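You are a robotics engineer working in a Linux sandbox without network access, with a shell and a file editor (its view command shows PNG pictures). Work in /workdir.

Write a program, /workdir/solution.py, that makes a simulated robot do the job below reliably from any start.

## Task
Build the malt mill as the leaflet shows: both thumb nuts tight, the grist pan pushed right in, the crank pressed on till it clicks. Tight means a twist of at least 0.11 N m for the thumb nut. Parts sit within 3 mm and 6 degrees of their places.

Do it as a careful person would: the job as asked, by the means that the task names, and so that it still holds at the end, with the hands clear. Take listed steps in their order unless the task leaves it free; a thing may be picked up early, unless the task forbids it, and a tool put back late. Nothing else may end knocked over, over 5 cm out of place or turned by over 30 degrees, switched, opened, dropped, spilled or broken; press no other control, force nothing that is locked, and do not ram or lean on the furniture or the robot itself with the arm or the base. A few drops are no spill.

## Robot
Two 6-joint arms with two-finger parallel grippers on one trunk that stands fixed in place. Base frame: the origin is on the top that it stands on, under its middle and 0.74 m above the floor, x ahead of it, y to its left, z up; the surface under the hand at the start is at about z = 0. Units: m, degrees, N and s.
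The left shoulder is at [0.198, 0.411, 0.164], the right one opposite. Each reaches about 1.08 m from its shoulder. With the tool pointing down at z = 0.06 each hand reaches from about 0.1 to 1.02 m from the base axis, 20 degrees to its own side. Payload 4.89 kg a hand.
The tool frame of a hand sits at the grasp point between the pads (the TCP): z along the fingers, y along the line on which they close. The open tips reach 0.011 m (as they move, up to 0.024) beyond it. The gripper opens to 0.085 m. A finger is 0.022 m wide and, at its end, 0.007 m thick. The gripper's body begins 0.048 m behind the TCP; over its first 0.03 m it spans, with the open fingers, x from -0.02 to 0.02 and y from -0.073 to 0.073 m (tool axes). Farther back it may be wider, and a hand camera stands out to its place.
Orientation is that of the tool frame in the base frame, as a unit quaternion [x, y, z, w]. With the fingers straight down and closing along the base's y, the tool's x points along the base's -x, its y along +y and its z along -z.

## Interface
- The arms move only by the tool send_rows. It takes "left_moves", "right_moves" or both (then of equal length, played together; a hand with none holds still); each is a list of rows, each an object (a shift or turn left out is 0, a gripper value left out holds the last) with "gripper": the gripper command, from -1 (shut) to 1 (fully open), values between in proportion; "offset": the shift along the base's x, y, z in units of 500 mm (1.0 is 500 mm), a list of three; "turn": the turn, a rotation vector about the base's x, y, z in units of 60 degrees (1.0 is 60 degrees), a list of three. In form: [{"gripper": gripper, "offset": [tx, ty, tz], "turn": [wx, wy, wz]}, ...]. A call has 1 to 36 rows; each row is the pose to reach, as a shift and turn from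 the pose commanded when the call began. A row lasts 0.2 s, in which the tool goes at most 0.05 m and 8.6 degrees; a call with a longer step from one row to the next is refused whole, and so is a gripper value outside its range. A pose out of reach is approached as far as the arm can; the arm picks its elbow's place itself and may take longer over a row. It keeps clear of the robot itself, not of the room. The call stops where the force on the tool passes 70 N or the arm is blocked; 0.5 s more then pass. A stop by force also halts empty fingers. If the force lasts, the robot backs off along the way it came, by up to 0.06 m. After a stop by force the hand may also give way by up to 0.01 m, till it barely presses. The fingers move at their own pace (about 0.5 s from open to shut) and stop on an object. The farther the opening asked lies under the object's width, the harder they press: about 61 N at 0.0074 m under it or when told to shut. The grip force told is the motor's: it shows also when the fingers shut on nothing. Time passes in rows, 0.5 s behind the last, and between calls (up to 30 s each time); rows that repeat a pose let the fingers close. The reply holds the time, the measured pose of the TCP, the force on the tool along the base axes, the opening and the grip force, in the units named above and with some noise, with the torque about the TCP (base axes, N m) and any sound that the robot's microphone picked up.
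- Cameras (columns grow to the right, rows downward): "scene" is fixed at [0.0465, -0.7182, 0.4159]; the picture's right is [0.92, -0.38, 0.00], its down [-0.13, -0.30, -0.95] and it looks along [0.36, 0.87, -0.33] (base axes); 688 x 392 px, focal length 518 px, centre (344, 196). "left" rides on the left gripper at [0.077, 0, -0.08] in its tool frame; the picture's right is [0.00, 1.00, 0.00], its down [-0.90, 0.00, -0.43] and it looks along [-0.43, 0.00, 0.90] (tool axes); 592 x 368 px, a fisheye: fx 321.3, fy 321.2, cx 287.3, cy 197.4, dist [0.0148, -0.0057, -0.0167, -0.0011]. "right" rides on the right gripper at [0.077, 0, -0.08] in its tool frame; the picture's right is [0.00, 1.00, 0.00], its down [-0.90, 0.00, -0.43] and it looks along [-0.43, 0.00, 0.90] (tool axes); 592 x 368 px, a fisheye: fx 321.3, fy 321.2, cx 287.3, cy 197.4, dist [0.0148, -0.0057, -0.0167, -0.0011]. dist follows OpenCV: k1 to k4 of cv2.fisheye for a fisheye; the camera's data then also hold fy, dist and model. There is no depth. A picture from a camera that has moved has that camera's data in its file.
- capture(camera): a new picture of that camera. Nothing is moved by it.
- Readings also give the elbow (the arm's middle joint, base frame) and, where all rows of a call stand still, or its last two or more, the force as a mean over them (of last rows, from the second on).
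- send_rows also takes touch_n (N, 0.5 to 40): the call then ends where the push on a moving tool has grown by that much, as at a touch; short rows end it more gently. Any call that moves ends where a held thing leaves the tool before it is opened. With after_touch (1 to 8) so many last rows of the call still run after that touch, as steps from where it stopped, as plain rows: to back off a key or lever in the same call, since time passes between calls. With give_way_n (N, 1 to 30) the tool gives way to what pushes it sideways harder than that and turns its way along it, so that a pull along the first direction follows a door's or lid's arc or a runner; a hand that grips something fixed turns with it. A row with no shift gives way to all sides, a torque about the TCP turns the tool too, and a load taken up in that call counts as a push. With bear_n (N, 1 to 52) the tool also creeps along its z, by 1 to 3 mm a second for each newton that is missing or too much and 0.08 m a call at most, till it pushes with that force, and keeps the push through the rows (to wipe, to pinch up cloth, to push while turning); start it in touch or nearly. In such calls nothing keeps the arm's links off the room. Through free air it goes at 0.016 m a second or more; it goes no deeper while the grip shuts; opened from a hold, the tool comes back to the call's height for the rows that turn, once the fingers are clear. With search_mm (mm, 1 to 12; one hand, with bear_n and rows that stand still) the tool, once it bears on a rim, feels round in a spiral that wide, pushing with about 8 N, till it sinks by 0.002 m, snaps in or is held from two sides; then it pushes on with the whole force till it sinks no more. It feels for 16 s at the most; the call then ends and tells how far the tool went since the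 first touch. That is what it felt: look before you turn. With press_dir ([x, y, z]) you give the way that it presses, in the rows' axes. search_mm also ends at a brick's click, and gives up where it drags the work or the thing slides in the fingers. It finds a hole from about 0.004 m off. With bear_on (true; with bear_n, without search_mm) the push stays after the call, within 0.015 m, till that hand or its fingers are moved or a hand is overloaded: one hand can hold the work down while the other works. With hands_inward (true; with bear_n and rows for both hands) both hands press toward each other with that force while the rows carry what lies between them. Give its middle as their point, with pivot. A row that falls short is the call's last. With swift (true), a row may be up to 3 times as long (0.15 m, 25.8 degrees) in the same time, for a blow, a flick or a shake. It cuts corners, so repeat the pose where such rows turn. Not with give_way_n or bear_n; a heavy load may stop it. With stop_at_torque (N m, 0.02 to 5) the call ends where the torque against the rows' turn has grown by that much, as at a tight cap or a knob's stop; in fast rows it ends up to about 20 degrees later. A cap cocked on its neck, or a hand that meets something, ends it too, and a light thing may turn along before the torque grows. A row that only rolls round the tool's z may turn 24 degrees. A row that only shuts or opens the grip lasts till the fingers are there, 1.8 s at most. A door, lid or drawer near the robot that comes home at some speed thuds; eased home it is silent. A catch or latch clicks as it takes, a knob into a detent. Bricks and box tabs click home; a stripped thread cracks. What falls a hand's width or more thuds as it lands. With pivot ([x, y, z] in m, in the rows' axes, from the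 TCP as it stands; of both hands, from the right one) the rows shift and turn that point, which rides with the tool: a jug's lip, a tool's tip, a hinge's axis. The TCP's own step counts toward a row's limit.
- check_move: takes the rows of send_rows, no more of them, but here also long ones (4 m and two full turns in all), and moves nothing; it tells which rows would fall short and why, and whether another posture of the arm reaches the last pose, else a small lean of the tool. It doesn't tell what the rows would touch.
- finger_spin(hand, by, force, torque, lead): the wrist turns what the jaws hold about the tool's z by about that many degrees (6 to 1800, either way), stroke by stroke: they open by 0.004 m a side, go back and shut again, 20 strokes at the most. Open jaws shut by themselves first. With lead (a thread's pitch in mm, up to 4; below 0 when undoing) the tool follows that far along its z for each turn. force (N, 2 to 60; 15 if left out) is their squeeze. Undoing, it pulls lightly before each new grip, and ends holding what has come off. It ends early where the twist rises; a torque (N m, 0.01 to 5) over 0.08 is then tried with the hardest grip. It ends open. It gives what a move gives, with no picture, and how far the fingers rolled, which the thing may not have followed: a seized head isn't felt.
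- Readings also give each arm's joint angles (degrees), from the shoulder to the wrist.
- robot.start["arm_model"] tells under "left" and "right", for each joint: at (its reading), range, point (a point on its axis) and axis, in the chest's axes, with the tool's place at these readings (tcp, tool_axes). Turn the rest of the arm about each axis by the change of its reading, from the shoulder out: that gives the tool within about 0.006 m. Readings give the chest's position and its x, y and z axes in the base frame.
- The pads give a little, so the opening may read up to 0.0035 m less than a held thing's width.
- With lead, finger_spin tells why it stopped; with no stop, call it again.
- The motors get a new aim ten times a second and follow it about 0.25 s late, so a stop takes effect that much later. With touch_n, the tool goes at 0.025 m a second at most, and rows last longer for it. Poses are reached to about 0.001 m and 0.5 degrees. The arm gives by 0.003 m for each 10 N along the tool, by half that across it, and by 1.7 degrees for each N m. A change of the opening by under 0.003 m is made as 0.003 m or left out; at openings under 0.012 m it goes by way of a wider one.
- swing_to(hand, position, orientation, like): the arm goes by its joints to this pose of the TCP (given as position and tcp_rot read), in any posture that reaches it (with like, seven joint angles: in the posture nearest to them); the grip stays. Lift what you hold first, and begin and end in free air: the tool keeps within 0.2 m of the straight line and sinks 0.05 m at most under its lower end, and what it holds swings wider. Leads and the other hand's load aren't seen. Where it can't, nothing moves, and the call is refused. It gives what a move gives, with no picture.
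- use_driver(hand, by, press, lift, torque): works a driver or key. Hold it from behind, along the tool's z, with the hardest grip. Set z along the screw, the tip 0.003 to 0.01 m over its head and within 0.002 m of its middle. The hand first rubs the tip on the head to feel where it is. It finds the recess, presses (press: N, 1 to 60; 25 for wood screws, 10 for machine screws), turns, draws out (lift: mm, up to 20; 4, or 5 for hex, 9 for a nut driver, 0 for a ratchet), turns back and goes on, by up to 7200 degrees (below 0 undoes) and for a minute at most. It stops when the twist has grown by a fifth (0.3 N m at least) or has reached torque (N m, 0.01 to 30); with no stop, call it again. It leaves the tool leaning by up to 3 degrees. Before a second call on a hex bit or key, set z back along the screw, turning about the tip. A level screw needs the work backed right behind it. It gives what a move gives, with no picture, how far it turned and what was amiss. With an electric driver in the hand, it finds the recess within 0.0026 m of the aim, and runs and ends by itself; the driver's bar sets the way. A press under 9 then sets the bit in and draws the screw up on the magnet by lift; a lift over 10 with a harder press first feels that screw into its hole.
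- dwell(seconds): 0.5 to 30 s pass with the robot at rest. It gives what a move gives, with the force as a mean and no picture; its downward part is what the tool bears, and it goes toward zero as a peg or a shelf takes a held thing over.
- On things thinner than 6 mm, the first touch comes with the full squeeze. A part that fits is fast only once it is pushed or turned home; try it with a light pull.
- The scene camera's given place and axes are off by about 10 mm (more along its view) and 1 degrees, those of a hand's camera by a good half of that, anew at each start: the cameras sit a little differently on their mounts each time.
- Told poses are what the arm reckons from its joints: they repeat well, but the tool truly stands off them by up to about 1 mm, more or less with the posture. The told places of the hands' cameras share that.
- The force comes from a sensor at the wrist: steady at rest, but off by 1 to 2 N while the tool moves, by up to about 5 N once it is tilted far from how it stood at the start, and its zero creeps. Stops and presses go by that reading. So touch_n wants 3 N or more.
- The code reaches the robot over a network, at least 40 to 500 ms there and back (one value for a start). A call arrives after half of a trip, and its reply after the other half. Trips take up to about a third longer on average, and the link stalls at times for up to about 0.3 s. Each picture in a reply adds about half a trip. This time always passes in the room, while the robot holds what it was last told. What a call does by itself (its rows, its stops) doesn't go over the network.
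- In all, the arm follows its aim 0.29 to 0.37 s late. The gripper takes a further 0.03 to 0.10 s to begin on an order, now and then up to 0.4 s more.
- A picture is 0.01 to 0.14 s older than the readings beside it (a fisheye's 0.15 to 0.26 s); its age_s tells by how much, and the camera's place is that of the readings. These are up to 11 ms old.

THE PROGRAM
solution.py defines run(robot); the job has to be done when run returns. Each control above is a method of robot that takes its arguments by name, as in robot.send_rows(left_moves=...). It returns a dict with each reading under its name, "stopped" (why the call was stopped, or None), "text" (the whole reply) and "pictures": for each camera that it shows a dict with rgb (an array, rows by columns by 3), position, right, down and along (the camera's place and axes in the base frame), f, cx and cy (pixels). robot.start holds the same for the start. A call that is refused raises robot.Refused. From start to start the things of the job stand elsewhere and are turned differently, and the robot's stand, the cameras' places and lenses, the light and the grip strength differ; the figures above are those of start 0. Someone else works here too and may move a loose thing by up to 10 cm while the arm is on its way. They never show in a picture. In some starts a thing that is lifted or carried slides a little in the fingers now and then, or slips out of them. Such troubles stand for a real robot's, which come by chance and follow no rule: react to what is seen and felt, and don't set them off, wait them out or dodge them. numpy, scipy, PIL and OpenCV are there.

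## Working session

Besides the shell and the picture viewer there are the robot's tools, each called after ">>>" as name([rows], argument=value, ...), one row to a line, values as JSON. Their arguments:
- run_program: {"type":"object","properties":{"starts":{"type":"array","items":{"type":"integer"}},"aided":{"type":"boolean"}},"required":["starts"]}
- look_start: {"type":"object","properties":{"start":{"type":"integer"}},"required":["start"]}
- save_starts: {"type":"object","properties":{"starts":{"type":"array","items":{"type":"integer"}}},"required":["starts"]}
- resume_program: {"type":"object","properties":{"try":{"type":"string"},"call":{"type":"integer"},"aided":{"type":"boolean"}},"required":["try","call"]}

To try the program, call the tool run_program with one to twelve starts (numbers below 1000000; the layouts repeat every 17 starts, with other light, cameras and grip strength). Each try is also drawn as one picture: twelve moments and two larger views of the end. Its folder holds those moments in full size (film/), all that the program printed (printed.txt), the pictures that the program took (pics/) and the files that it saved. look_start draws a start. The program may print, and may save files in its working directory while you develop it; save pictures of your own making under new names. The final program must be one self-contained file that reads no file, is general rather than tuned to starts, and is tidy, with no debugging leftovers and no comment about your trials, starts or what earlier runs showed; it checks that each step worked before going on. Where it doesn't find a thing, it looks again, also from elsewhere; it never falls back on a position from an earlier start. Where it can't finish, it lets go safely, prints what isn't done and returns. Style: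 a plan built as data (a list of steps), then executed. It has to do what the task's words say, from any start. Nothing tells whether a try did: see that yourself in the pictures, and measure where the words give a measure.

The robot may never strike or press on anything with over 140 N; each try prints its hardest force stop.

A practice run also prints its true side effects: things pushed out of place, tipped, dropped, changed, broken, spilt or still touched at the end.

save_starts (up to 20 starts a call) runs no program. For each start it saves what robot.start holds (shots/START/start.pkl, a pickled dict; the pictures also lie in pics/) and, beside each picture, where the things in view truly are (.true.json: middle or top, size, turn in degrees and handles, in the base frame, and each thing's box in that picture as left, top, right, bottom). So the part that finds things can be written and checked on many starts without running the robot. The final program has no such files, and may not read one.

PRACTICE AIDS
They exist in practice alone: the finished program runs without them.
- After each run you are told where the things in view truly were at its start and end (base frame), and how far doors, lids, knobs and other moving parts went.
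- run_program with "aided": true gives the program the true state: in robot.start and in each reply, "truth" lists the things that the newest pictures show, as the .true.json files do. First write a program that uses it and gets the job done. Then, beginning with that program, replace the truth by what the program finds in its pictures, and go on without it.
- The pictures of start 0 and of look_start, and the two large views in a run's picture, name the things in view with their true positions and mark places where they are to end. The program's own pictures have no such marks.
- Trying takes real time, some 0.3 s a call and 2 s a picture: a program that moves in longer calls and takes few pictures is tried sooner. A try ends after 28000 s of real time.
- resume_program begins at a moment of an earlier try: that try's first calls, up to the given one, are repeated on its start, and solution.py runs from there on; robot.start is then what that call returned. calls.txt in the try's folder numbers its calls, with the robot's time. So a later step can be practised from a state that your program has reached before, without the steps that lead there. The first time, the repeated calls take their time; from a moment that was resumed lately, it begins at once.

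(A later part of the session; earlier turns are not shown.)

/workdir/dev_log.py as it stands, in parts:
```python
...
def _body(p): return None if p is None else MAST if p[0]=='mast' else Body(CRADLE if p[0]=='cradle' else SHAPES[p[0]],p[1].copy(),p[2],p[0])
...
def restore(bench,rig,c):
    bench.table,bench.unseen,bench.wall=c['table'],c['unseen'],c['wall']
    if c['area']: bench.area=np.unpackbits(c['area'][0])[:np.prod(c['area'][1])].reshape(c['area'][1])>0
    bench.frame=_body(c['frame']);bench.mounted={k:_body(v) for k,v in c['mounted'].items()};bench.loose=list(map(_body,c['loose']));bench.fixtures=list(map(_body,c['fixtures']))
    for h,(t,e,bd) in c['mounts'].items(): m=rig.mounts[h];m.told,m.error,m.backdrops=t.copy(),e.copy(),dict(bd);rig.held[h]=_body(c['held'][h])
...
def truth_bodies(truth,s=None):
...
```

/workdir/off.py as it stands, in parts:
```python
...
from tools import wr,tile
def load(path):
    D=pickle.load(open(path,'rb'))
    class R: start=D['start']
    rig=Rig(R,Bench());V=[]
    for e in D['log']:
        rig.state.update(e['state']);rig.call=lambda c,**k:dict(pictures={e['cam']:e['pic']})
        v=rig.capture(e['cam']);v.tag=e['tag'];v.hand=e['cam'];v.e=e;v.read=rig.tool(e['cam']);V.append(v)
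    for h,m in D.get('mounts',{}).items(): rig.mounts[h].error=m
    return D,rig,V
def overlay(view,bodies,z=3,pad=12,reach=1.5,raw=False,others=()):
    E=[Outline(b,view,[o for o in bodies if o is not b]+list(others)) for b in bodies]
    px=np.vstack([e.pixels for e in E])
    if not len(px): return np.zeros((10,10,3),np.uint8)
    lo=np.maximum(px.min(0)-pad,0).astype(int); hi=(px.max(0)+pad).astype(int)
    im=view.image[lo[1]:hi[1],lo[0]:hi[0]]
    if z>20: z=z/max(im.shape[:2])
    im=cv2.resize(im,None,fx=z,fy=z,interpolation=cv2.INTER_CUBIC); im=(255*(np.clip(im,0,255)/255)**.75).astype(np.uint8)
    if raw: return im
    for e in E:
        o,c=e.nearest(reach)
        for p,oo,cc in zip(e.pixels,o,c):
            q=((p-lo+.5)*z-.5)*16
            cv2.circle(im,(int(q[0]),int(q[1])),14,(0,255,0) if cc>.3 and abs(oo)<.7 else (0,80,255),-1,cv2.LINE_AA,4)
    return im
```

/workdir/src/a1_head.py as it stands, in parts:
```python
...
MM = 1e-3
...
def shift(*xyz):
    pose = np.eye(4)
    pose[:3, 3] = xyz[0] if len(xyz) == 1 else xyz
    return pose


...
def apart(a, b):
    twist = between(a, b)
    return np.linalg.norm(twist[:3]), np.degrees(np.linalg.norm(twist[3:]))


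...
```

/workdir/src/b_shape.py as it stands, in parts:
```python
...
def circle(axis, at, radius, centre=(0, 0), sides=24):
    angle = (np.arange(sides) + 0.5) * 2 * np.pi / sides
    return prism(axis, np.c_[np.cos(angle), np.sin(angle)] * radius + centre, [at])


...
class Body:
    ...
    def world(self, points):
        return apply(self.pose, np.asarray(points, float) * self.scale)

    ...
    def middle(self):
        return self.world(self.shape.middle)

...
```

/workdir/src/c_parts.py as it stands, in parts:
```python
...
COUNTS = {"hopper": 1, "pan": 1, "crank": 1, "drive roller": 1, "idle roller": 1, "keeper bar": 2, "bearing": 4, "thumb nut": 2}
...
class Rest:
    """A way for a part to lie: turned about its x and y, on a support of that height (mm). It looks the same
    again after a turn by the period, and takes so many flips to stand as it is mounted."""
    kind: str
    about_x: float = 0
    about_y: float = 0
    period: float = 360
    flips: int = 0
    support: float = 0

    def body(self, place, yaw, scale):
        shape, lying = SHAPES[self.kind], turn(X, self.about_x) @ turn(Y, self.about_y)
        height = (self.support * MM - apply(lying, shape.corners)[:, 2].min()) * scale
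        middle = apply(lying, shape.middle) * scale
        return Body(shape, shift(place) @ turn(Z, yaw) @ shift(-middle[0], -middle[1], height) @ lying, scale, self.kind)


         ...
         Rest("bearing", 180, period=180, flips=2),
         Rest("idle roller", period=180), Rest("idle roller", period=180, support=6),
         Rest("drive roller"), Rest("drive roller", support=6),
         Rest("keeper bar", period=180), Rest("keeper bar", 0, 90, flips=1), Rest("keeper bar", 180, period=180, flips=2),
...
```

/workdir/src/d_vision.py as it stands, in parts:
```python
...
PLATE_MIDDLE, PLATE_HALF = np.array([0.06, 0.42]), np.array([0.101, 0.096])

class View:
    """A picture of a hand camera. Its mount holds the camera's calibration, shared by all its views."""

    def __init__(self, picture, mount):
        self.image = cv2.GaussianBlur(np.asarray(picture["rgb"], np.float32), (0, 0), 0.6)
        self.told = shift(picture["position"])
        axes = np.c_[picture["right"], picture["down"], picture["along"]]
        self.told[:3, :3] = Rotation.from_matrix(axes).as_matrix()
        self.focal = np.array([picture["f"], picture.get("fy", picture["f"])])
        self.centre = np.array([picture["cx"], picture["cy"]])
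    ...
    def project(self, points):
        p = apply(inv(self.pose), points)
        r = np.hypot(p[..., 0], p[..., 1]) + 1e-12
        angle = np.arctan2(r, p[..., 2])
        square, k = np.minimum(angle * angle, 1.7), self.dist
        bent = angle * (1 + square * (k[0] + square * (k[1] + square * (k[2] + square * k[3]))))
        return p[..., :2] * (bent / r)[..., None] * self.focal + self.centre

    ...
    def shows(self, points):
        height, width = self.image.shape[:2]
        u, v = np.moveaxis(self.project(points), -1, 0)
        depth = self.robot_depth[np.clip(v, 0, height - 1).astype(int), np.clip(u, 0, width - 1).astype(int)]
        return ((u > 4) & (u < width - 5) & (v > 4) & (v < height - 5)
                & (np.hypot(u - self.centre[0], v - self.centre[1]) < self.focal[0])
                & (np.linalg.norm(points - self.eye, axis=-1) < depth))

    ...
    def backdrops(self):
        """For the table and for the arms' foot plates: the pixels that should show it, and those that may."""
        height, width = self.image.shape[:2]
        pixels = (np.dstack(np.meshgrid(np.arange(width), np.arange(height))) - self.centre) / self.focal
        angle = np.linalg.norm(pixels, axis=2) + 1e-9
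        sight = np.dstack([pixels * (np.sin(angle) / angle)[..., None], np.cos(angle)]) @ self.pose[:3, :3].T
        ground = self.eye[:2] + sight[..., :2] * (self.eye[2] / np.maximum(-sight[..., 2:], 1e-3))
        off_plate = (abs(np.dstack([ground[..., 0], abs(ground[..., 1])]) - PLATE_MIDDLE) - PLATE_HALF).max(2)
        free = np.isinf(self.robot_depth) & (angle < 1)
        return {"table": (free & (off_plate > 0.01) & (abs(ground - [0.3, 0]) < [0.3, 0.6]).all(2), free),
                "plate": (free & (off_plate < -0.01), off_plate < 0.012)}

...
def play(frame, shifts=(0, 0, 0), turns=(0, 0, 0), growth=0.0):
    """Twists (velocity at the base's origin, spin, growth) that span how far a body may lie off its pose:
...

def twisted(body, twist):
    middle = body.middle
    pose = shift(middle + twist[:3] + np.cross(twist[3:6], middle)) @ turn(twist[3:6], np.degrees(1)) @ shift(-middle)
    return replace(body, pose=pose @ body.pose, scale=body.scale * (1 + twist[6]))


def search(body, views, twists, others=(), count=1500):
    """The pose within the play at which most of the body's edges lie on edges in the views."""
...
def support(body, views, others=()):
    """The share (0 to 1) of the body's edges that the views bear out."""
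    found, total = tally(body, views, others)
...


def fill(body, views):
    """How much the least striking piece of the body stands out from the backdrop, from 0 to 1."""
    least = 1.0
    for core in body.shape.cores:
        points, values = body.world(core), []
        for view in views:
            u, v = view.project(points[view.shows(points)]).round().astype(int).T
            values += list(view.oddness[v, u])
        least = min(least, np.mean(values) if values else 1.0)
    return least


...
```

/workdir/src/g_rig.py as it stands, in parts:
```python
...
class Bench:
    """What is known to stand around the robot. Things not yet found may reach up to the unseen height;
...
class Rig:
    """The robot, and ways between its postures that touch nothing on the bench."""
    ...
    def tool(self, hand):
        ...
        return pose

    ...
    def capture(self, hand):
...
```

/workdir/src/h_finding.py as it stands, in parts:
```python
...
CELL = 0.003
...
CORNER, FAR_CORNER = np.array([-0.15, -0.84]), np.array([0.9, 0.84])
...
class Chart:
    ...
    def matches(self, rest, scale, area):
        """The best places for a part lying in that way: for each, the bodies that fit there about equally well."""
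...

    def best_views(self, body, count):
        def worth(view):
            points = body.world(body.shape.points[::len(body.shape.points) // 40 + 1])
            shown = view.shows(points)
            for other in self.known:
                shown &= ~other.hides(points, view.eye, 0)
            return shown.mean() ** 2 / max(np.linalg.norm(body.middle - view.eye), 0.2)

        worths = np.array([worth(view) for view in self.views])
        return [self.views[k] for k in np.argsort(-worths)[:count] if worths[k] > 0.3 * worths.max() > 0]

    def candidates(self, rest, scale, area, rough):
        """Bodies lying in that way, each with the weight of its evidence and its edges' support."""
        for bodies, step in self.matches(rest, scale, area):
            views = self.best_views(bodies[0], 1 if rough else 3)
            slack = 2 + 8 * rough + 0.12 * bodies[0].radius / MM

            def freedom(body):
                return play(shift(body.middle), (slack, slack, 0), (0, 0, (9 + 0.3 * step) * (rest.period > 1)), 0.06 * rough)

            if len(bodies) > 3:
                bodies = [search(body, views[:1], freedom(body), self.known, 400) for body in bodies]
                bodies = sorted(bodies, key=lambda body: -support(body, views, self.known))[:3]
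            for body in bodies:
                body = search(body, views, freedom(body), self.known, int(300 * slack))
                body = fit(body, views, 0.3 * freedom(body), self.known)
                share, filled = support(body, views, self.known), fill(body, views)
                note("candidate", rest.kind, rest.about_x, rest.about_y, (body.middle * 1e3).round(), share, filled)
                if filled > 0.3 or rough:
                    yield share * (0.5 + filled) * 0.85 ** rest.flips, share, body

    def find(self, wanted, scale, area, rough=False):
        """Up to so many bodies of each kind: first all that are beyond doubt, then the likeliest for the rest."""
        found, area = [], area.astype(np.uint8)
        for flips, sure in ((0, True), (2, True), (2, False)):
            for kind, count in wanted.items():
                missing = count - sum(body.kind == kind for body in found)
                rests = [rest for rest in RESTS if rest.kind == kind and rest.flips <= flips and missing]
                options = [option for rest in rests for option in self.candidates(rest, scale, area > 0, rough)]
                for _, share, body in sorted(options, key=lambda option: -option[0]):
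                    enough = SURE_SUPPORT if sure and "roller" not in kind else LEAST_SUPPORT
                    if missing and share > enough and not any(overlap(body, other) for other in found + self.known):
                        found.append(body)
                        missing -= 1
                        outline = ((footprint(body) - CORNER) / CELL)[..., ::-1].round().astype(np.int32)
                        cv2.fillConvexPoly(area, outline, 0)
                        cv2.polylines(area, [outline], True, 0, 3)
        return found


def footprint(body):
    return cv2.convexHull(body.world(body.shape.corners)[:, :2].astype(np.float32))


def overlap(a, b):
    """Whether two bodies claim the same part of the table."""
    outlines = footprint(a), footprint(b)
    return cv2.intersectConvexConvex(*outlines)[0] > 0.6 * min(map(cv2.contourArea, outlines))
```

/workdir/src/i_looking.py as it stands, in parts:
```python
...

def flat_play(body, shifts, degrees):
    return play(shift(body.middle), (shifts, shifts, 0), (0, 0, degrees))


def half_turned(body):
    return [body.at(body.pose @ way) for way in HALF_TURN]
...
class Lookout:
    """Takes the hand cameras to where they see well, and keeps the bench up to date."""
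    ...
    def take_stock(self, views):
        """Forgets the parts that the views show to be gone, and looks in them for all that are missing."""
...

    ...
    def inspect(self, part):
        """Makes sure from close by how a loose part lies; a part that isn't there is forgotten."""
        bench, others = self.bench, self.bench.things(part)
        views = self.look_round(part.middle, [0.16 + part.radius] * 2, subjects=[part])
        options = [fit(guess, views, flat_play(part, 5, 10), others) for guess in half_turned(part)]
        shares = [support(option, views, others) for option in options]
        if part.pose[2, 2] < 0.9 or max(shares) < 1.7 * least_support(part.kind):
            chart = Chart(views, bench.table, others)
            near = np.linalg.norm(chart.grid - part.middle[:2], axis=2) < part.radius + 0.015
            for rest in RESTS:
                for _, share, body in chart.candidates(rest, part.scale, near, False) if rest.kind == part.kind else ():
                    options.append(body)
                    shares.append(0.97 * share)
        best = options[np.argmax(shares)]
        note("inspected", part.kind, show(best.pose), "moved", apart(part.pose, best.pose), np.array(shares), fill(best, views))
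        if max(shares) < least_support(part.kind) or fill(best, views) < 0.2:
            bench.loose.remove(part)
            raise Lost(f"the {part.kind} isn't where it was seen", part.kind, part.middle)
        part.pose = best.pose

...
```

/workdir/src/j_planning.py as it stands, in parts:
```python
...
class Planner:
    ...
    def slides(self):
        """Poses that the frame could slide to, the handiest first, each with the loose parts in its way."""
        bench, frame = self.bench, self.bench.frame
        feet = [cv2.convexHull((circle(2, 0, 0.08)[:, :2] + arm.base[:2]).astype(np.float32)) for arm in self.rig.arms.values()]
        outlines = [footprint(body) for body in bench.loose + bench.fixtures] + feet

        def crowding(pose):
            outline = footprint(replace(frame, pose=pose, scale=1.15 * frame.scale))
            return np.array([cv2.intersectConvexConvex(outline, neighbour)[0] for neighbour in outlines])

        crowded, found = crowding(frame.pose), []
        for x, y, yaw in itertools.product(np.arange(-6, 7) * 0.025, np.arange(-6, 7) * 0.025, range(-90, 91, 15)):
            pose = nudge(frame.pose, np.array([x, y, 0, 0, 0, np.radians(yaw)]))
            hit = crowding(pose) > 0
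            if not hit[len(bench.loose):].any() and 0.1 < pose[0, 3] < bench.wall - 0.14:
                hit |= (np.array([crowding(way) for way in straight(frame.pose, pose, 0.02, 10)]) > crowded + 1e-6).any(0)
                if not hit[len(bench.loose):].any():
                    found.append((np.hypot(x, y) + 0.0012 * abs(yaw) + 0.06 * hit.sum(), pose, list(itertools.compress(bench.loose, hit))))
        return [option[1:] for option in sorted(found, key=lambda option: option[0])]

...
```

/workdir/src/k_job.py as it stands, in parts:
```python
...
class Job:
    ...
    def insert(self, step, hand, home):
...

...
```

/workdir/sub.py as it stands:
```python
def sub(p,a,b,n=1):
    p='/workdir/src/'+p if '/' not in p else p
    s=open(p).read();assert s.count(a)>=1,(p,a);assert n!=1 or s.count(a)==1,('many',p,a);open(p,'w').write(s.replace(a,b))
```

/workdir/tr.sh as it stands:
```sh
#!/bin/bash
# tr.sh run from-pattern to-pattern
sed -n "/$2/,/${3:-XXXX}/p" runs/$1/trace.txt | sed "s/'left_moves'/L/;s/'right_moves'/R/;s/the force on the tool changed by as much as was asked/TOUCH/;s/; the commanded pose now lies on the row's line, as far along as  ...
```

```bash
cd /workdir && for s in 7 9 14; do echo "=== $s"; grep -v ' capture \| candidate ' runs/012_start$s/trace.txt | grep '#' | cut -c1-250; done
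```

```text
=== 7
   # == finding the parts cp0 call 0 real 0
   # tall [[leaflet,[467.27,-375.98,-5.0,0.0,0.0,-84.52],1.028],[hopper,[379.54,41.59,-5.0,0.0,0.0,105.74],0.986],[frame,[99.74,-144.06,-7.4,0.0,0.0,91.24],0.989]] wall 0.675
   # calibrated left 6 [92.53,-140.98,-7.33,0.0,0.0,90.54] 0.97 [3.02,-2.64,10.47,0.46,0.7,0.66] [0.446,0.43]
   # calibrated right 6 [92.72,-141.05,-7.08,0.0,0.0,91.27] 0.967 [-2.75,0.18,-10.53,-0.59,0.52,0.29] [0.521,0.497]
   # stock [[hopper,[370.0,45.0,42.0]],[pan,[498.0,225.0,13.0]],[drive roller,[317.0,-321.0,7.0]],[idle roller,[375.0,-285.0,13.0]],[keeper bar,[270.0,248.0,3.0]],[bearing,[173.0,19.0,9.0]],[thumb nut,[41.0,-287.0,1.0]],[thumb nut,[151.0,-290.0,1.0]]
   # == making room round the frame cp1 call 93 real 302
   # seen [-0.48,-0.25,0.0,0.0,0.0,-0.72] 0.465 0.5580000281333923
   # held [-0.11,0.04,-0.72,0.18,-0.04,-0.21] 0.372 gap 12.3 12.106
   # frame [0.34,0.2,2.62,0.0,0.0,0.17] 0.408
   # == making room round the frame cp2 call 114 real 377
=== 9
   # == finding the parts cp0 call 0 real 0
   # tall [[frame,[262.52,-159.36,-7.4,0.0,0.0,-84.91],1.009],[leaflet,[429.83,-423.7,-5.0,0.0,0.0,-82.53],1.02],[hopper,[410.42,-17.67,-5.0,0.0,0.0,5.81],1.003]] wall 0.678
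   # calibrated left 6 [263.19,-158.0,0.67,0.0,0.0,-85.99] 1.005 [2.0,0.97,-4.87,-0.42,-0.08,1.07] [0.458,0.435]
   # calibrated right 6 [262.95,-158.05,-1.37,0.0,0.0,-85.74] 1.007 [2.3,-3.3,-7.77,0.19,0.84,-0.09] [0.487,0.454]
   # stock [[hopper,[411.0,-13.0,51.0]],[pan,[367.0,152.0,20.0]],[crank,[166.0,-502.0,10.0]],[drive roller,[285.0,-396.0,20.0]],[idle roller,[350.0,-369.0,20.0]],[keeper bar,[170.0,196.0,10.0]],[keeper bar,[363.0,285.0,10.0]],[bearing,[245.0,69.0,16.
   # stock [[hopper,[411.0,-13.0,51.0]],[pan,[367.0,152.0,20.0]],[crank,[166.0,-502.0,10.0]],[drive roller,[285.0,-396.0,20.0]],[idle roller,[350.0,-369.0,20.0]],[keeper bar,[170.0,196.0,10.0]],[keeper bar,[363.0,285.0,10.0]],[bearing,[245.0,69.0,16.
   # == making room round the frame cp1 call 123 real 378
   # seen [-0.15,-0.69,-0.0,0.0,0.0,-0.12] 0.388 0.9580000042915344
   # held [-0.78,-0.64,0.34,-0.06,0.37,0.06] 0.302 gap 12.7 12.576
   # frame [0.16,0.48,3.24,0.0,0.0,0.0] 0.436
   # == making room round the frame cp2 call 144 real 454
=== 14
   # == finding the parts cp0 call 0 real 0
   # tall [[frame,[351.32,157.1,-7.4,0.0,0.0,96.91],0.969],[hopper,[350.02,371.85,-5.0,0.0,0.0,89.48],0.956],[leaflet,[455.59,-160.59,-5.0,0.0,0.0,-83.33],0.983]] wall 0.651
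   # calibrated left 6 [353.38,153.3,-0.31,0.0,0.0,96.56] 0.963 [-3.06,2.42,-3.66,0.13,-0.01,0.42] [0.543,0.514]
   # calibrated right 6 [352.85,153.13,-1.96,0.0,0.0,96.51] 0.96 [3.43,-1.95,-3.23,0.18,0.14,-0.38] [0.535,0.513]
   # stock [[hopper,[354.0,375.0,48.0]],[crank,[80.0,-104.0,9.0]],[drive roller,[287.0,-49.0,19.0]],[idle roller,[350.0,-68.0,19.0]],[keeper bar,[97.0,268.0,9.0]],[keeper bar,[7.0,313.0,9.0]],[bearing,[209.0,210.0,15.0]],[bearing,[209.0,210.0,15.0]],
   # == making room round the frame cp1 call 88 real 262
   # seen [-0.54,-1.04,0.0,0.0,0.0,-0.01] 0.343 0.9800000190734863
   # held [-0.22,-0.6,-0.31,-0.28,-0.13,0.07] 0.244 gap 12.0 12.018
   # frame [0.25,-0.19,2.76,0.0,0.0,0.14] 0.547
   # == making room round the frame cp2 call 109 real 337
```

```bash
cd /workdir && python3 - <<'E'
import re
s=open('off.py').read()
old=s[s.index('def load(path):'):s.index('def overlay')]
new='''def load(path,which=None):
    if not path.endswith('.pkl'): path=f'/workdir/runs/{path}/log.pkl'
    D=pickle.load(open(path,'rb'))
    class R: start=D['start']
    bench=Bench();rig=Rig(R,bench);V=[]
    for i,e in enumerate(D['log']):
        if which is not None and i not in which: V.append(None);continue
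        pic=dict(e['pic'])
        if 'png' in pic: pic['rgb']=cv2.imdecode(np.frombuffer(pic['png'],np.uint8),1)
        if 'job' in e: restore(bench,rig,e['job'])
        rig.state.update(e['state']);rig.call=lambda c,**k:dict(pictures={e['cam']:pic})
        v=rig.capture(e['cam']);v.tag=e['tag'];v.hand=e['cam'];v.e=e;v.read=rig.tool(e['cam']);V.append(v)
    if 'end' in D: restore(bench,rig,D['end'])
    for h,m in D.get('mounts',{}).items(): rig.mounts[h].error=m
    return D,rig,V
def all_truth(D,upto=None):
    T={}
    for tr in [D['start'].get('truth') or []]+[e['truth'] or [] for e in D['log'][:upto]]:
        for t in tr:
            T[(t['name'],tuple(np.round(np.array(t['centre'][:2])/.004)))]=t
    return list(T.values())
'''
open('off.py','w').write(s.replace(old,new))
E
cat > /tmp/s2.py <<'E'
from off import *
for run in sys.argv[1:]:
    D=pickle.load(open(f'/workdir/runs/{run}/log.pkl','rb'))
    k=int(run.split('start')[1])%17
    n=sum(e['tag']=='finding the parts' for e in D['log'])
    TB=truth_bodies(all_truth(D,n))
    c=D['check'][1]
    print(run,'pics',n,'wall',c['wall'],'table',round(c['table']*1e3,2))
    est=[_body(c['frame'])]+[_body(x) for x in c['loose']]+[_body(x) for x in c['fixtures'][1:2]]
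    for b in TB:
        m=[e for e in est if e.kind==b.kind and np.linalg.norm(e.middle-b.middle)<.03]
        print('  ',b.kind,(b.middle*1e3).round(1),[((e.middle-b.middle)*1e3).round(1).tolist()+[round(apart(e.pose,b.pose)[1],1),round(e.scale/b.scale,3)] for e in m])
    print('  extra',[(e.kind,(e.middle*1e3).round()) for e in est if not any(e.kind==b.kind and np.linalg.norm(e.middle-b.middle)<.03 for b in TB)])
E
PYTHONPATH=/workdir python3 /tmp/s2.py 012_start3 012_start7 012_start9 012_start14
```

```text
Traceback (most recent call last):
  File "/tmp/s2.py", line 1, in <module>
    from off import *
  File "/workdir/off.py", line 3, in <module>
    for f in sorted(glob.glob('/workdir/src/*.py')): exec(compile(open(f).read(),f,'exec'))
                                                     ~~~~^^^^^^^^^^^^^^^^^^^^^^^^^^^^^^^^^^
  File "/workdir/src/a1_head.py", line 12, in <module>
    import cv2
ModuleNotFoundError: No module named 'cv2'
```

```bash
cd /workdir && ./tr.sh 012_start3 'cp1 call' 'cp3 call' 230; grep -c candidate runs/012_start*/trace.txt; python3 - <<'E'
import pickle
D=pickle.load(open('/workdir/runs/012_start3/log.pkl','rb'))
for t in D['log'][0]['truth']: print(t)
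E
```

```text
   # == making room round the frame cp1 call 89 real 229
90 t270.8  {R: 32} [387.8,-655.2,366.7] F[-0.4,-0.4,0.3] gap85.3 g0.0
91 t277.2  {L: 27} [500.8,368.1,252.0] F[0.5,1.3,-0.3] gap29.2 g0.0
92 t281.2  {L: 16} [211.7,-3.8,146.6] F[-0.4,0.8,-0.2] gap29.2 g0.1
93 capture left [32]
   # seen [0.48,0.6,0.0,0.0,0.0,-0.25] 0.49 0.9980000257492065
94 t283.0  {L: 3} [213.2,-4.1,130.0] F[0.4,1.0,0.2] gap29.2 g0.0
95 t285.2  {L: 7,touch_n: 7} [212.6,-4.7,95.3] F[0.2,0.9,-0.2] gap29.2 g0.0
96 t286.4  {L: 1} [212.7,-4.7,95.4] F[1.5,0.5,0.2] gap13.3 g39.5
97 capture left [33]
   # held [-0.58,0.4,0.07,0.08,0.22,0.1] 0.331 gap 13.3 12.918
98 t288.0  {L: 3} [212.2,-4.0,98.3] F[-0.2,0.3,-17.7] gap13.3 g39.6
99 t290.1  {L: 7,touch_n: 12} [225.2,-26.5,107.2] F[-2.3,2.5,-3.1] gap7.6 g39.5 {row 5 (left): "TOUCH"}
100 t291.6  {L: 7,touch_n: 12} [225.2,-26.5,107.2] F[-1.1,3.6,-1.9] gap7.2 g39.7 {row 4 (left): "TOUCH"}
101 t292.8  {L: 1} [225.5,-26.1,107.2] F[-0.3,0.2,-0.2] gap29.9 g0.1
102 t294.7  {L: 6} [225.2,-25.8,157.1] F[0.8,0.8,-0.2] gap29.9 g0.2
   # SETBACK the left arm didnt get through: row 5 (left): TOUCH
   # == making room round the frame cp2 call 102 real 276
103 t307.4  {L: 26} [388.1,654.7,366.9] F[0.6,0.1,-0.1] gap29.9 g0.2
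104 t313.4  {R: 26} [225.6,-26.1,145.4] F[-0.1,-0.8,-0.3] gap28.8 g0.0
105 capture right [34]
   # seen [2.4,-4.31,0.0,0.01,0.0,-2.08] 0.184 0.4020000100135803
   # SETBACK the frame doesnt lie as it did
   # == making room round the frame cp3 call 105 real 296
runs/012_start14/trace.txt:342
runs/012_start3/trace.txt:234
runs/012_start7/trace.txt:623
runs/012_start9/trace.txt:659
{'name': 'mill frame', 'centre': [0.175, -0.01, 0.063], 'size': [0.161, 0.151, 0.133], 'yaw': -81.0, 'tilt': 0, 'foot_top_z': [-0.003, 0.129]}
{'name': 'bronze bearing', 'centre': [0.407, 0.102, 0.014], 'size': [0.016, 0.02, 0.034], 'yaw': 31.0, 'tilt': 0, 'foot_top_z': [-0.003, 0.031]}
{'name': 'bronze bearing', 'centre': [0.088, 0.186, 0.014], 'size': [0.016, 0.02, 0.034], 'yaw': 67.0, 'tilt': 0, 'foot_top_z': [-0.003, 0.031]}
{'name': 'bronze bearing', 'centre': [0.276, 0.126, 0.014], 'size': [0.016, 0.02, 0.034], 'yaw': 4.0, 'tilt': 0, 'foot_top_z': [-0.003, 0.031]}
{'name': 'bronze bearing', 'centre': [0.315, 0.378, 0.014], 'size': [0.016, 0.02, 0.034], 'yaw': -136.0, 'tilt': 0, 'foot_top_z': [-0.003, 0.031]}
{'name': 'drive roller', 'centre': [0.366, -0.1, 0.018], 'size': [0.03, 0.03, 0.166], 'yaw': 0.0, 'tilt': 90, 'foot_top_z': [0.001, 0.034]}
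{'name': 'idle roller', 'centre': [0.437, -0.087, 0.018], 'size': [0.03, 0.03, 0.139], 'yaw': 180.0, 'tilt': 90, 'foot_top_z': [0.001, 0.034]}
{'name': 'keeper bar', 'centre': [0.45, 0.045, 0.007], 'size': [0.016, 0.056, 0.021], 'yaw': 22.0, 'tilt': 0, 'foot_top_z': [-0.003, 0.018]}
{'name': 'keeper bar', 'centre': [0.299, 0.266, 0.007], 'size': [0.016, 0.056, 0.021], 'yaw': 150.0, 'tilt': 0, 'foot_top_z': [-0.003, 0.018]}
{'name': 'malt hopper', 'centre': [0.428, 0.241, 0.049], 'size': [0.093, 0.133, 0.106], 'yaw': 152.0, 'tilt': 0, 'foot_top_z': [-0.003, 0.102]}
{'name': 'grist pan', 'centre': [0.405, 0.446, 0.018], 'size': [0.091, 0.134, 0.042], 'yaw': 18.0, 'tilt': 0, 'foot_top_z': [-0.003, 0.039]}
{'name': 'thumb nut', 'centre': [0.117, -0.177, 0.005], 'size': [0.022, 0.022, 0.017], 'yaw': -147.0, 'tilt': 0, 'foot_top_z': [-0.003, 0.014]}
{'name': 'thumb nut', 'centre': [0.227, -0.175, 0.005], 'size': [0.022, 0.022, 0.017], 'yaw': 84.0, 'tilt': 0, 'foot_top_z': [-0.003, 0.014]}
{'name': 'mill crank', 'centre': [0.262, -0.306, 0.008], 'size': [0.091, 0.022, 0.075], 'yaw': 40.0, 'tilt': 90, 'foot_top_z': [-0.003, 0.019]}
{'name': 'leaflet', 'centre': [0.62, -0.323, 0.126], 'size': [0.409, 0.187, 0.258], 'yaw': -92.0, 'tilt': 0, 'foot_top_z': [-0.003, 0.255]}
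```

```bash
cd /workdir && cp /tmp/s2.py stock.py && python3 stock.py 012_start3 012_start7 012_start9 012_start14
```

```text
012_start3 pics 32 wall 0.7260000000000008 table -3.63Traceback (most recent call last):
  File "/workdir/stock.py", line 9, in <module>
    est=[_body(c['frame'])]+[_body(x) for x in c['loose']]+[_body(x) for x in c['fixtures'][1:2]]
         ^^^^^
NameError: name '_body' is not defined. Did you mean: 'Body'?
```

```bash
cd /workdir && echo "body_of=_body" >> off.py && sed -i 's/_body(/body_of(/g' stock.py && python3 stock.py 012_start3 012_start7 012_start9 012_start14
```

```text
012_start3 pics 32 wall 0.7260000000000008 table -3.63
   frame [175.  -10.   64.8] [[-0.0, 0.2, -0.8, np.float64(0.1), np.float64(0.997)]]
   bearing [407.  102.   14.1] []
   bearing [ 88.  186.   14.1] []
   bearing [276.  126.   14.1] [[0.5, 0.4, -0.7, np.float64(0.1), np.float64(0.997)], [0.5, 0.4, -0.7, np.float64(180.0), np.float64(0.997)]]
   bearing [315.  378.   14.1] [[-0.6, -0.2, -0.7, np.float64(179.9), np.float64(0.997)], [-0.6, -0.2, -0.7, np.float64(179.8), np.float64(0.997)]]
   drive roller [ 366.  -100.1   18. ] [[0.9, 0.2, -0.5, np.float64(1.0), np.float64(0.997)]]
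   idle roller [437. -87.  18.] [[-0.5, -0.3, -0.5, np.float64(0.2), np.float64(0.997)]]
   keeper bar [450.   45.    7.4] [[0.1, 0.0, -0.7, np.float64(0.3), np.float64(0.997)]]
   keeper bar [299.  266.    7.4] [[-0.6, 0.5, -0.7, np.float64(0.3), np.float64(0.997)]]
   hopper [428.  241.   49.8] [[-0.1, 0.4, -0.8, np.float64(0.7), np.float64(0.997)]]
   pan [405.  446.   18.2] [[-0.8, 0.6, -0.7, np.float64(0.7), np.float64(0.997)]]
   thumb nut [ 117.  -177.     5.5] [[-0.2, -1.4, -0.7, np.float64(147.0), np.float64(0.997)]]
   thumb nut [ 227.  -175.     5.5] [[-0.8, -1.0, -0.7, np.float64(84.0), np.float64(0.997)]]
   crank [ 261.7 -305.9    8. ] [[-0.1, -0.3, -0.7, np.float64(0.6), np.float64(0.997)]]
   leaflet [ 600.9 -322.3  126.8] [[0.5, 2.1, -2.6, np.float64(0.1), np.float64(0.985)]]
  extra []
012_start7 pics 32 wall 0.6840000000000007 table -7.2
   frame [  93.  -141.    56.2] [[-0.3, -0.1, -0.0, np.float64(0.3), np.float64(1.003)]]
   bearing [ 237.  -196.     8.9] [[-1.4, -0.2, -0.2, np.float64(3.1), np.float64(1.003)], [-1.1, -0.4, -0.2, np.float64(1.3), np.float64(1.003)]]
   bearing [380.  -68.    8.9] [[-0.4, 0.2, -0.2, np.float64(178.9), np.float64(1.003)]]
   bearing [173.   19.    8.9] [[0.1, 0.3, -0.2, np.float64(0.4), np.float64(1.003)]]
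   bearing [ 227.  -135.     8.9] []
   drive roller [ 318.  -324.1   12. ] [[-1.4, 2.7, -5.2, np.float64(0.4), np.float64(1.003)]]
   idle roller [ 374. -286.   12.] [[0.6, 1.0, 0.6, np.float64(0.6), np.float64(1.003)]]
   keeper bar [271.  247.    2.7] [[-0.7, 0.6, -0.2, np.float64(0.5), np.float64(1.003)]]
   keeper bar [ 330.  -128.     2.7] [[-0.4, 0.5, -0.2, np.float64(178.3), np.float64(1.003)]]
   hopper [370.   45.   42.2] [[0.3, 0.3, -0.1, np.float64(179.8), np.float64(1.003)]]
   pan [498.  224.   12.8] [[0.3, 0.7, -0.2, np.float64(0.4), np.float64(1.003)]]
   thumb nut [ 153.  -291.     0.9] [[-2.2, 1.3, -0.2, np.float64(18.0), np.float64(1.003)]]
   thumb nut [  42.  -288.     0.9] [[-1.4, 1.4, -0.2, np.float64(32.0), np.float64(1.003)]]
   crank [ 253.8 -528.8    3. ] [[-2.0, -0.4, 0.1, np.float64(0.7), np.float64(1.003)]]
   leaflet [ 537.5 -367.1  132.7] [[0.9, 0.7, -2.0, np.float64(1.0), np.float64(0.987)]]
  extra []
012_start9 pics 44 wall 0.6810000000000007 table -0.35
   frame [ 263.  -158.    64.7] [[-0.1, -0.0, 0.8, np.float64(0.3), np.float64(1.002)]]
   bearing [70.  49.  15.6] [[1.4, 0.2, 0.7, np.float64(179.8), np.float64(1.002)]]
   bearing [300.  -14.   15.6] [[0.5, 0.6, 0.7, np.float64(179.2), np.float64(1.002)]]
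   bearing [244.   68.   15.6] [[1.2, 1.2, 0.7, np.float64(179.6), np.float64(1.002)]]
   bearing [188.   18.   15.6] [[1.3, 0.6, 0.7, np.float64(178.5), np.float64(1.002)]]
   drive roller [ 285.  -397.1   19. ] [[0.2, 1.6, 1.2, np.float64(0.4), np.float64(1.002)]]
   idle roller [ 349. -370.   19.] [[0.6, 1.1, 1.2, np.float64(0.3), np.float64(1.002)]]
   keeper bar [362.  284.    9.1] [[1.0, 0.6, 0.7, np.float64(0.4), np.float64(1.002)]]
   keeper bar [169.  196.    9.1] [[0.5, -0.2, 0.7, np.float64(179.2), np.float64(1.002)]]
   hopper [410.  -13.   50.1] [[0.9, 0.4, 0.7, np.float64(0.2), np.float64(1.002)]]
   pan [366.  152.   19.5] [[0.8, -0.5, 0.7, np.float64(0.6), np.float64(1.002)]]
   thumb nut [ 163.  -346.     7.2] []
   thumb nut [ 151.  -301.     7.2] [[1.4, -0.1, 0.7, np.float64(172.0), np.float64(1.002)]]
   crank [ 165.  -502.7    9. ] [[1.0, 0.5, 1.3, np.float64(0.5), np.float64(1.002)]]
   leaflet [ 507.5 -416.2  139.3] [[2.6, -4.2, -0.9, np.float64(0.0), np.float64(0.989)]]
  extra []
012_start14 pics 32 wall 0.6540000000000007 table -1.14
   frame [353.  153.   62.7] [[-0.1, 0.1, -1.0, np.float64(0.5), np.float64(1.002)]]
   bearing [255.  351.   15.8] []
   bearing [208.  210.   15.8] [[1.2, -0.4, -1.1, np.float64(0.1), np.float64(1.002)], [1.2, -0.4, -1.1, np.float64(179.9), np.float64(1.002)]]
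   bearing [ 32.  124.   15.8] [[-0.0, -0.3, -1.1, np.float64(0.1), np.float64(1.002)], [-0.0, -0.3, -1.1, np.float64(0.0), np.float64(1.002)]]
   bearing [211.  158.   15.8] []
   drive roller [287.  -50.1  19. ] [[-0.3, 1.0, -0.5, np.float64(0.3), np.float64(1.002)]]
   idle roller [350. -69.  19.] [[0.4, 0.6, -0.5, np.float64(0.3), np.float64(1.002)]]
   keeper bar [  7.  313.    9.6] [[-0.1, 0.4, -1.1, np.float64(179.8), np.float64(1.002)]]
   keeper bar [ 98.  269.    9.6] [[-0.7, -0.5, -1.1, np.float64(0.4), np.float64(1.002)]]
   hopper [355.  374.   48.8] [[-0.6, 0.6, -1.0, np.float64(0.1), np.float64(1.002)]]
   pan [100.  571.   19.6] [[-0.6, 0.9, -1.1, np.float64(0.8), np.float64(1.002)]]
   thumb nut [221.   91.    7.9] [[0.2, -1.0, -1.1, np.float64(86.0), np.float64(1.002)]]
   thumb nut [147.  -45.    7.9] [[0.3, -0.0, -1.1, np.float64(121.0), np.float64(1.002)]]
   crank [  78.8 -104.7   10. ] [[0.7, 0.4, -0.9, np.float64(0.1), np.float64(1.002)]]
   leaflet [ 530.7 -146.9  126. ] [[0.9, -6.4, -1.7, np.float64(0.3), np.float64(0.995)]]
  extra []
```

```bash
cd /workdir && grep 'candidate thumb' runs/012_start9/trace.txt | awk '{print}' | sed 's/   # candidate //' | grep '\[1[5-7].\.0,-3[3-5]' | cut -c1-120; cat > /tmp/a.py <<'E'
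import sys;sys.path.insert(0,'/workdir')
from off import *
D,rig,V=load('012_start9',range(44))
b=rig.bench
for h,(t,e,bd) in D['check'][1]['mounts'].items(): rig.mounts[h].error=e
nut=Rest("thumb nut",period=1).body((.163,-.346,b.table),0,1.005)
ims=[]
for i,v in enumerate(V):
    if v is None: continue
    if v.shows(nut.middle[None])[0]:
        u,w=v.project(nut.middle).round().astype(int)
        P=np.pad(v.image,((40,40),(40,40),(0,0)));O=np.pad(v.oddness,40)
        a=P[w:w+80,u:u+80];o=np.repeat(O[w:w+80,u:u+80,None],3,2)*255
        im=cv2.resize(np.hstack([a,o]).clip(0,255).astype(np.uint8),None,fx=2,fy=2)
        cv2.putText(im,f'{i} {support(nut,[v]):.2f}',(2,14),0,.5,(255,0,0),1);ims.append(im)
print(len(ims))
while len(ims)%4: ims.append(ims[0]*0)
cv2.imwrite('/tmp/o.png',np.vstack([np.hstack(ims[k:k+4]) for k in range(0,len(ims),4)])[...,::-1])
E
python3 /tmp/a.py
```

```text
20
```

View /tmp/o.png

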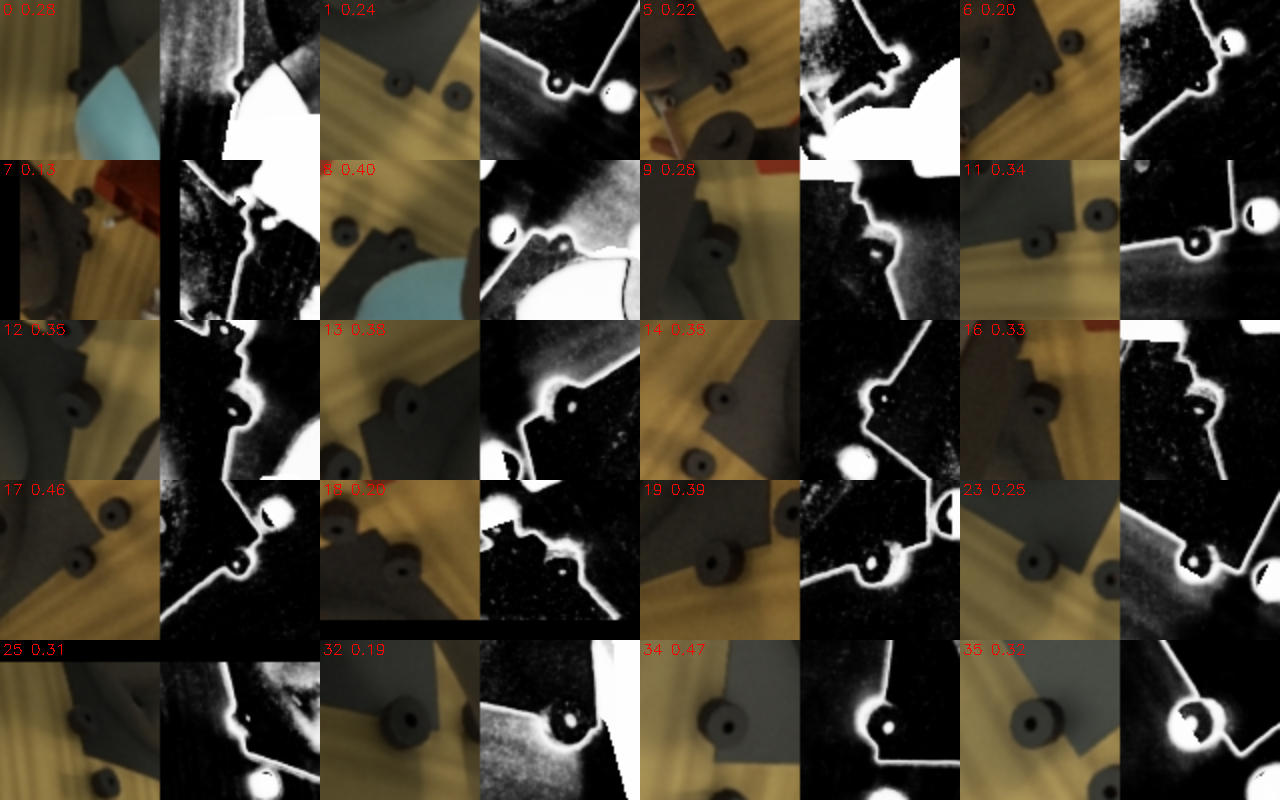

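```bash
cd /workdir
python3 - <<'E'
import sys;sys.path.insert(0,'/workdir')
from sub import sub
sub('d_vision.py','''class View:
''','''def off_plate(points):
    """How far points lie beside the nearer of the arms' foot plates; below zero on it."""
    return (abs(np.stack([points[..., 0], abs(points[..., 1])], -1) - PLATE_MIDDLE) - PLATE_HALF).max(-1)


class View:
''')
sub('d_vision.py','''        off_plate = (abs(np.dstack([ground[..., 0], abs(ground[..., 1])]) - PLATE_MIDDLE) - PLATE_HALF).max(2)
        free = np.isinf(self.robot_depth) & (angle < 1)
        return {"table": (free & (off_plate > 0.01) & (abs(ground - [0.3, 0]) < [0.3, 0.6]).all(2), free),
                "plate": (free & (off_plate < -0.01), off_plate < 0.012)}''','''        beside, free = off_plate(ground), np.isinf(self.robot_depth) & (angle < 1)
        return {"table": (free & (beside > 0.01) & (abs(ground - [0.3, 0]) < [0.3, 0.6]).all(2), free),
                "plate": (free & (beside < -0.01), beside < 0.012)}''')
sub('d_vision.py','''    """How much the least striking piece of the body stands out from the backdrop, from 0 to 1."""
    least = 1.0
''','''    """How much the least striking piece of the body stands out from the backdrop, from 0 to 1.
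    The nuts are as dark as the foot plates, so nothing can be told of them there."""
    if body.kind == "thumb nut" and off_plate(body.middle) < 0.02:
        return 0.5
    least = 1.0
''')
sub('d_vision.py','''def twisted(body, twist):''','''def flat_play(body, shifts, degrees):
    return play(shift(body.middle), (shifts, shifts, 0), (0, 0, degrees))


def twisted(body, twist):''')
sub('i_looking.py','''def flat_play(body, shifts, degrees):
    return play(shift(body.middle), (shifts, shifts, 0), (0, 0, degrees))


''','')
sub('h_finding.py','''    def best_views(self, body, count):''','''    def rims(self, rest, scale, area):
        """Like matches, for a round part on the foot plates, by its edges alone."""
        found = []
        for place in self.grid[::8, ::8][(area & self.seen & (off_plate(self.grid) < 0.02))[::8, ::8]]:
            body = rest.body(np.r_[place, self.table], 0, scale)
            views = self.best_views(body, 3)
            body = search(body, views, flat_play(body, 13, 0), self.known, 800)
            found.append((support(body, views, self.known), body))
        return [([body], 0) for share, body in sorted(found, key=lambda option: -option[0])[:4] if share > 0.25]

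    def best_views(self, body, count):''')
sub('h_finding.py','''    def candidates(self, rest, scale, area, rough):
        """Bodies lying in that way, each with the weight of its evidence and its edges' support."""
        for bodies, step in self.matches(rest, scale, area):''','''    def candidates(self, rest, scale, area, rough=False, thorough=True):
        """Bodies lying in that way, each with the weight of its evidence and its edges' support."""
        rims = self.rims(rest, scale, area) if thorough and rest.period == 1 and not rest.flips else []
        for bodies, step in [*self.matches(rest, scale, area), *rims]:''')
sub('h_finding.py','''yield share * (0.5 + filled) * 0.85 ** rest.flips, share, body''','''yield share * (0.5 + filled) * 0.85 ** (rest.flips + rest.rare), share, body''')
sub('h_finding.py','''self.candidates(rest, scale, area > 0, rough)]''','''self.candidates(rest, scale, area > 0, rough, not sure)]''')
sub('h_finding.py','''outline = ((footprint(body) - CORNER) / CELL)''','''outline = ((footprint(body) * MM - CORNER) / CELL)''')
sub('h_finding.py','''def footprint(body):
    return cv2.convexHull(body.world(body.shape.corners)[:, :2].astype(np.float32))
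''','''def footprint(body):
    """The body's outline on the table, in millimetres."""
    return cv2.convexHull((body.world(body.shape.corners)[:, :2] / MM).astype(np.float32))
''')
sub('h_finding.py','''    outlines = footprint(a), footprint(b)
    return cv2.intersectConvexConvex(*outlines)[0] > 0.6 * min(map(cv2.contourArea, outlines))''','''    small, large = sorted((footprint(a), footprint(b)), key=cv2.contourArea)
    spots = (small.mean(0) + small[:, 0]) / 2
    return np.mean([cv2.pointPolygonTest(large, spot.tolist(), False) > 0 for spot in spots]) > 0.6''')
sub('j_planning.py','''(circle(2, 0, 0.08)[:, :2] + arm.base[:2])''','''(circle(2, 0, 80)[:, :2] + arm.base[:2] / MM)''')
sub('j_planning.py','''> crowded + 1e-6)''','''> crowded + 1)''')
sub('i_looking.py','''chart.candidates(rest, part.scale, near, False)''','''chart.candidates(rest, part.scale, near)''')
sub('c_parts.py','''    """A way for a part to lie: turned about its x and y, on a support of that height (mm). It looks the same
    again after a turn by the period, and takes so many flips to stand as it is mounted."""''','''    """A way for a part to lie: turned about its x and y, on a support of that height (mm). It looks the same
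    again after a turn by the period, and takes so many flips to stand as it is mounted. It is rare if the part
    has a support of its own elsewhere."""''')
sub('c_parts.py','''    support: float = 0
''','''    support: float = 0
    rare: bool = False
''')
sub('c_parts.py','''Rest("idle roller", period=180), ''','''Rest("idle roller", period=180, rare=True), ''')
sub('c_parts.py','''Rest("drive roller"), ''','''Rest("drive roller", rare=True), ''')
E
cat > /tmp/a.py <<'E'
import sys;sys.path.insert(0,'/workdir')
from off import *
for run in sys.argv[1:]:
    D,rig,V=load(run,range(32))
    b=rig.bench;restore(b,rig,D['check'][1]);b.loose=[];b.fixtures=b.fixtures[:2]
    V=[v for i,v in enumerate(V) if v is not None and not 8<=i<20]
    t=time.time();Lookout(rig).take_stock(V);print(run,'time',time.time()-t)
    TB=truth_bodies(all_truth(D,32))
    for x in TB:
        m=[e for e in b.loose if e.kind==x.kind and np.linalg.norm(e.middle-x.middle)<.03]
        if x.kind in COUNTS and (len(m)!=1 or np.linalg.norm(m[0].middle-x.middle)>.003): print('  ',x.kind,(x.middle*1e3).round(1),[((e.middle-x.middle)*1e3).round(1).tolist() for e in m])
    print('  extra',[(e.kind,(e.middle*1e3).round()) for e in b.loose if not any(e.kind==x.kind and np.linalg.norm(e.middle-x.middle)<.03 for x in TB)])
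    if run.endswith('9'): print('\n'.join([l for l in TRACE if 'thumb' in l and 'cand' in l][-8:]))
E
(python3 /tmp/a.py 012_start3 012_start7 > /tmp/o1.txt 2>&1 &) ; python3 /tmp/a.py 012_start9 012_start14; sleep 5; cat /tmp/o1.txt
```

```text
012_start9 time 116.54150533676147
  extra []
   # candidate thumb nut 180 0 [516.0, -749.0, 8.0] 0.044 0.00800000037997961
   # candidate thumb nut 180 0 [588.0, -188.0, 8.0] 0.049 0.9179999828338623
   # candidate thumb nut 180 0 [568.0, -191.0, 8.0] 0.032 0.9589999914169312
   # candidate thumb nut 180 0 [449.0, -209.0, 8.0] 0.063 0.9800000190734863
   # candidate thumb nut 180 0 [540.0, -192.0, 8.0] 0.041 0.8479999899864197
   # candidate thumb nut 180 0 [555.0, -191.0, 8.0] 0.042 0.8700000047683716
   # candidate thumb nut 180 0 [522.0, -196.0, 8.0] 0.034 0.9570000171661377
   # candidate thumb nut 180 0 [489.0, -199.0, 8.0] 0.041 0.9340000152587891
012_start14 time 110.36255097389221
   bearing [255.  351.   15.8] []
  extra [('bearing', array([ 632., -324.,    8.]))]
012_start3 time 55.89716458320618
  extra []
012_start7 time 134.7590491771698
  extra []
```

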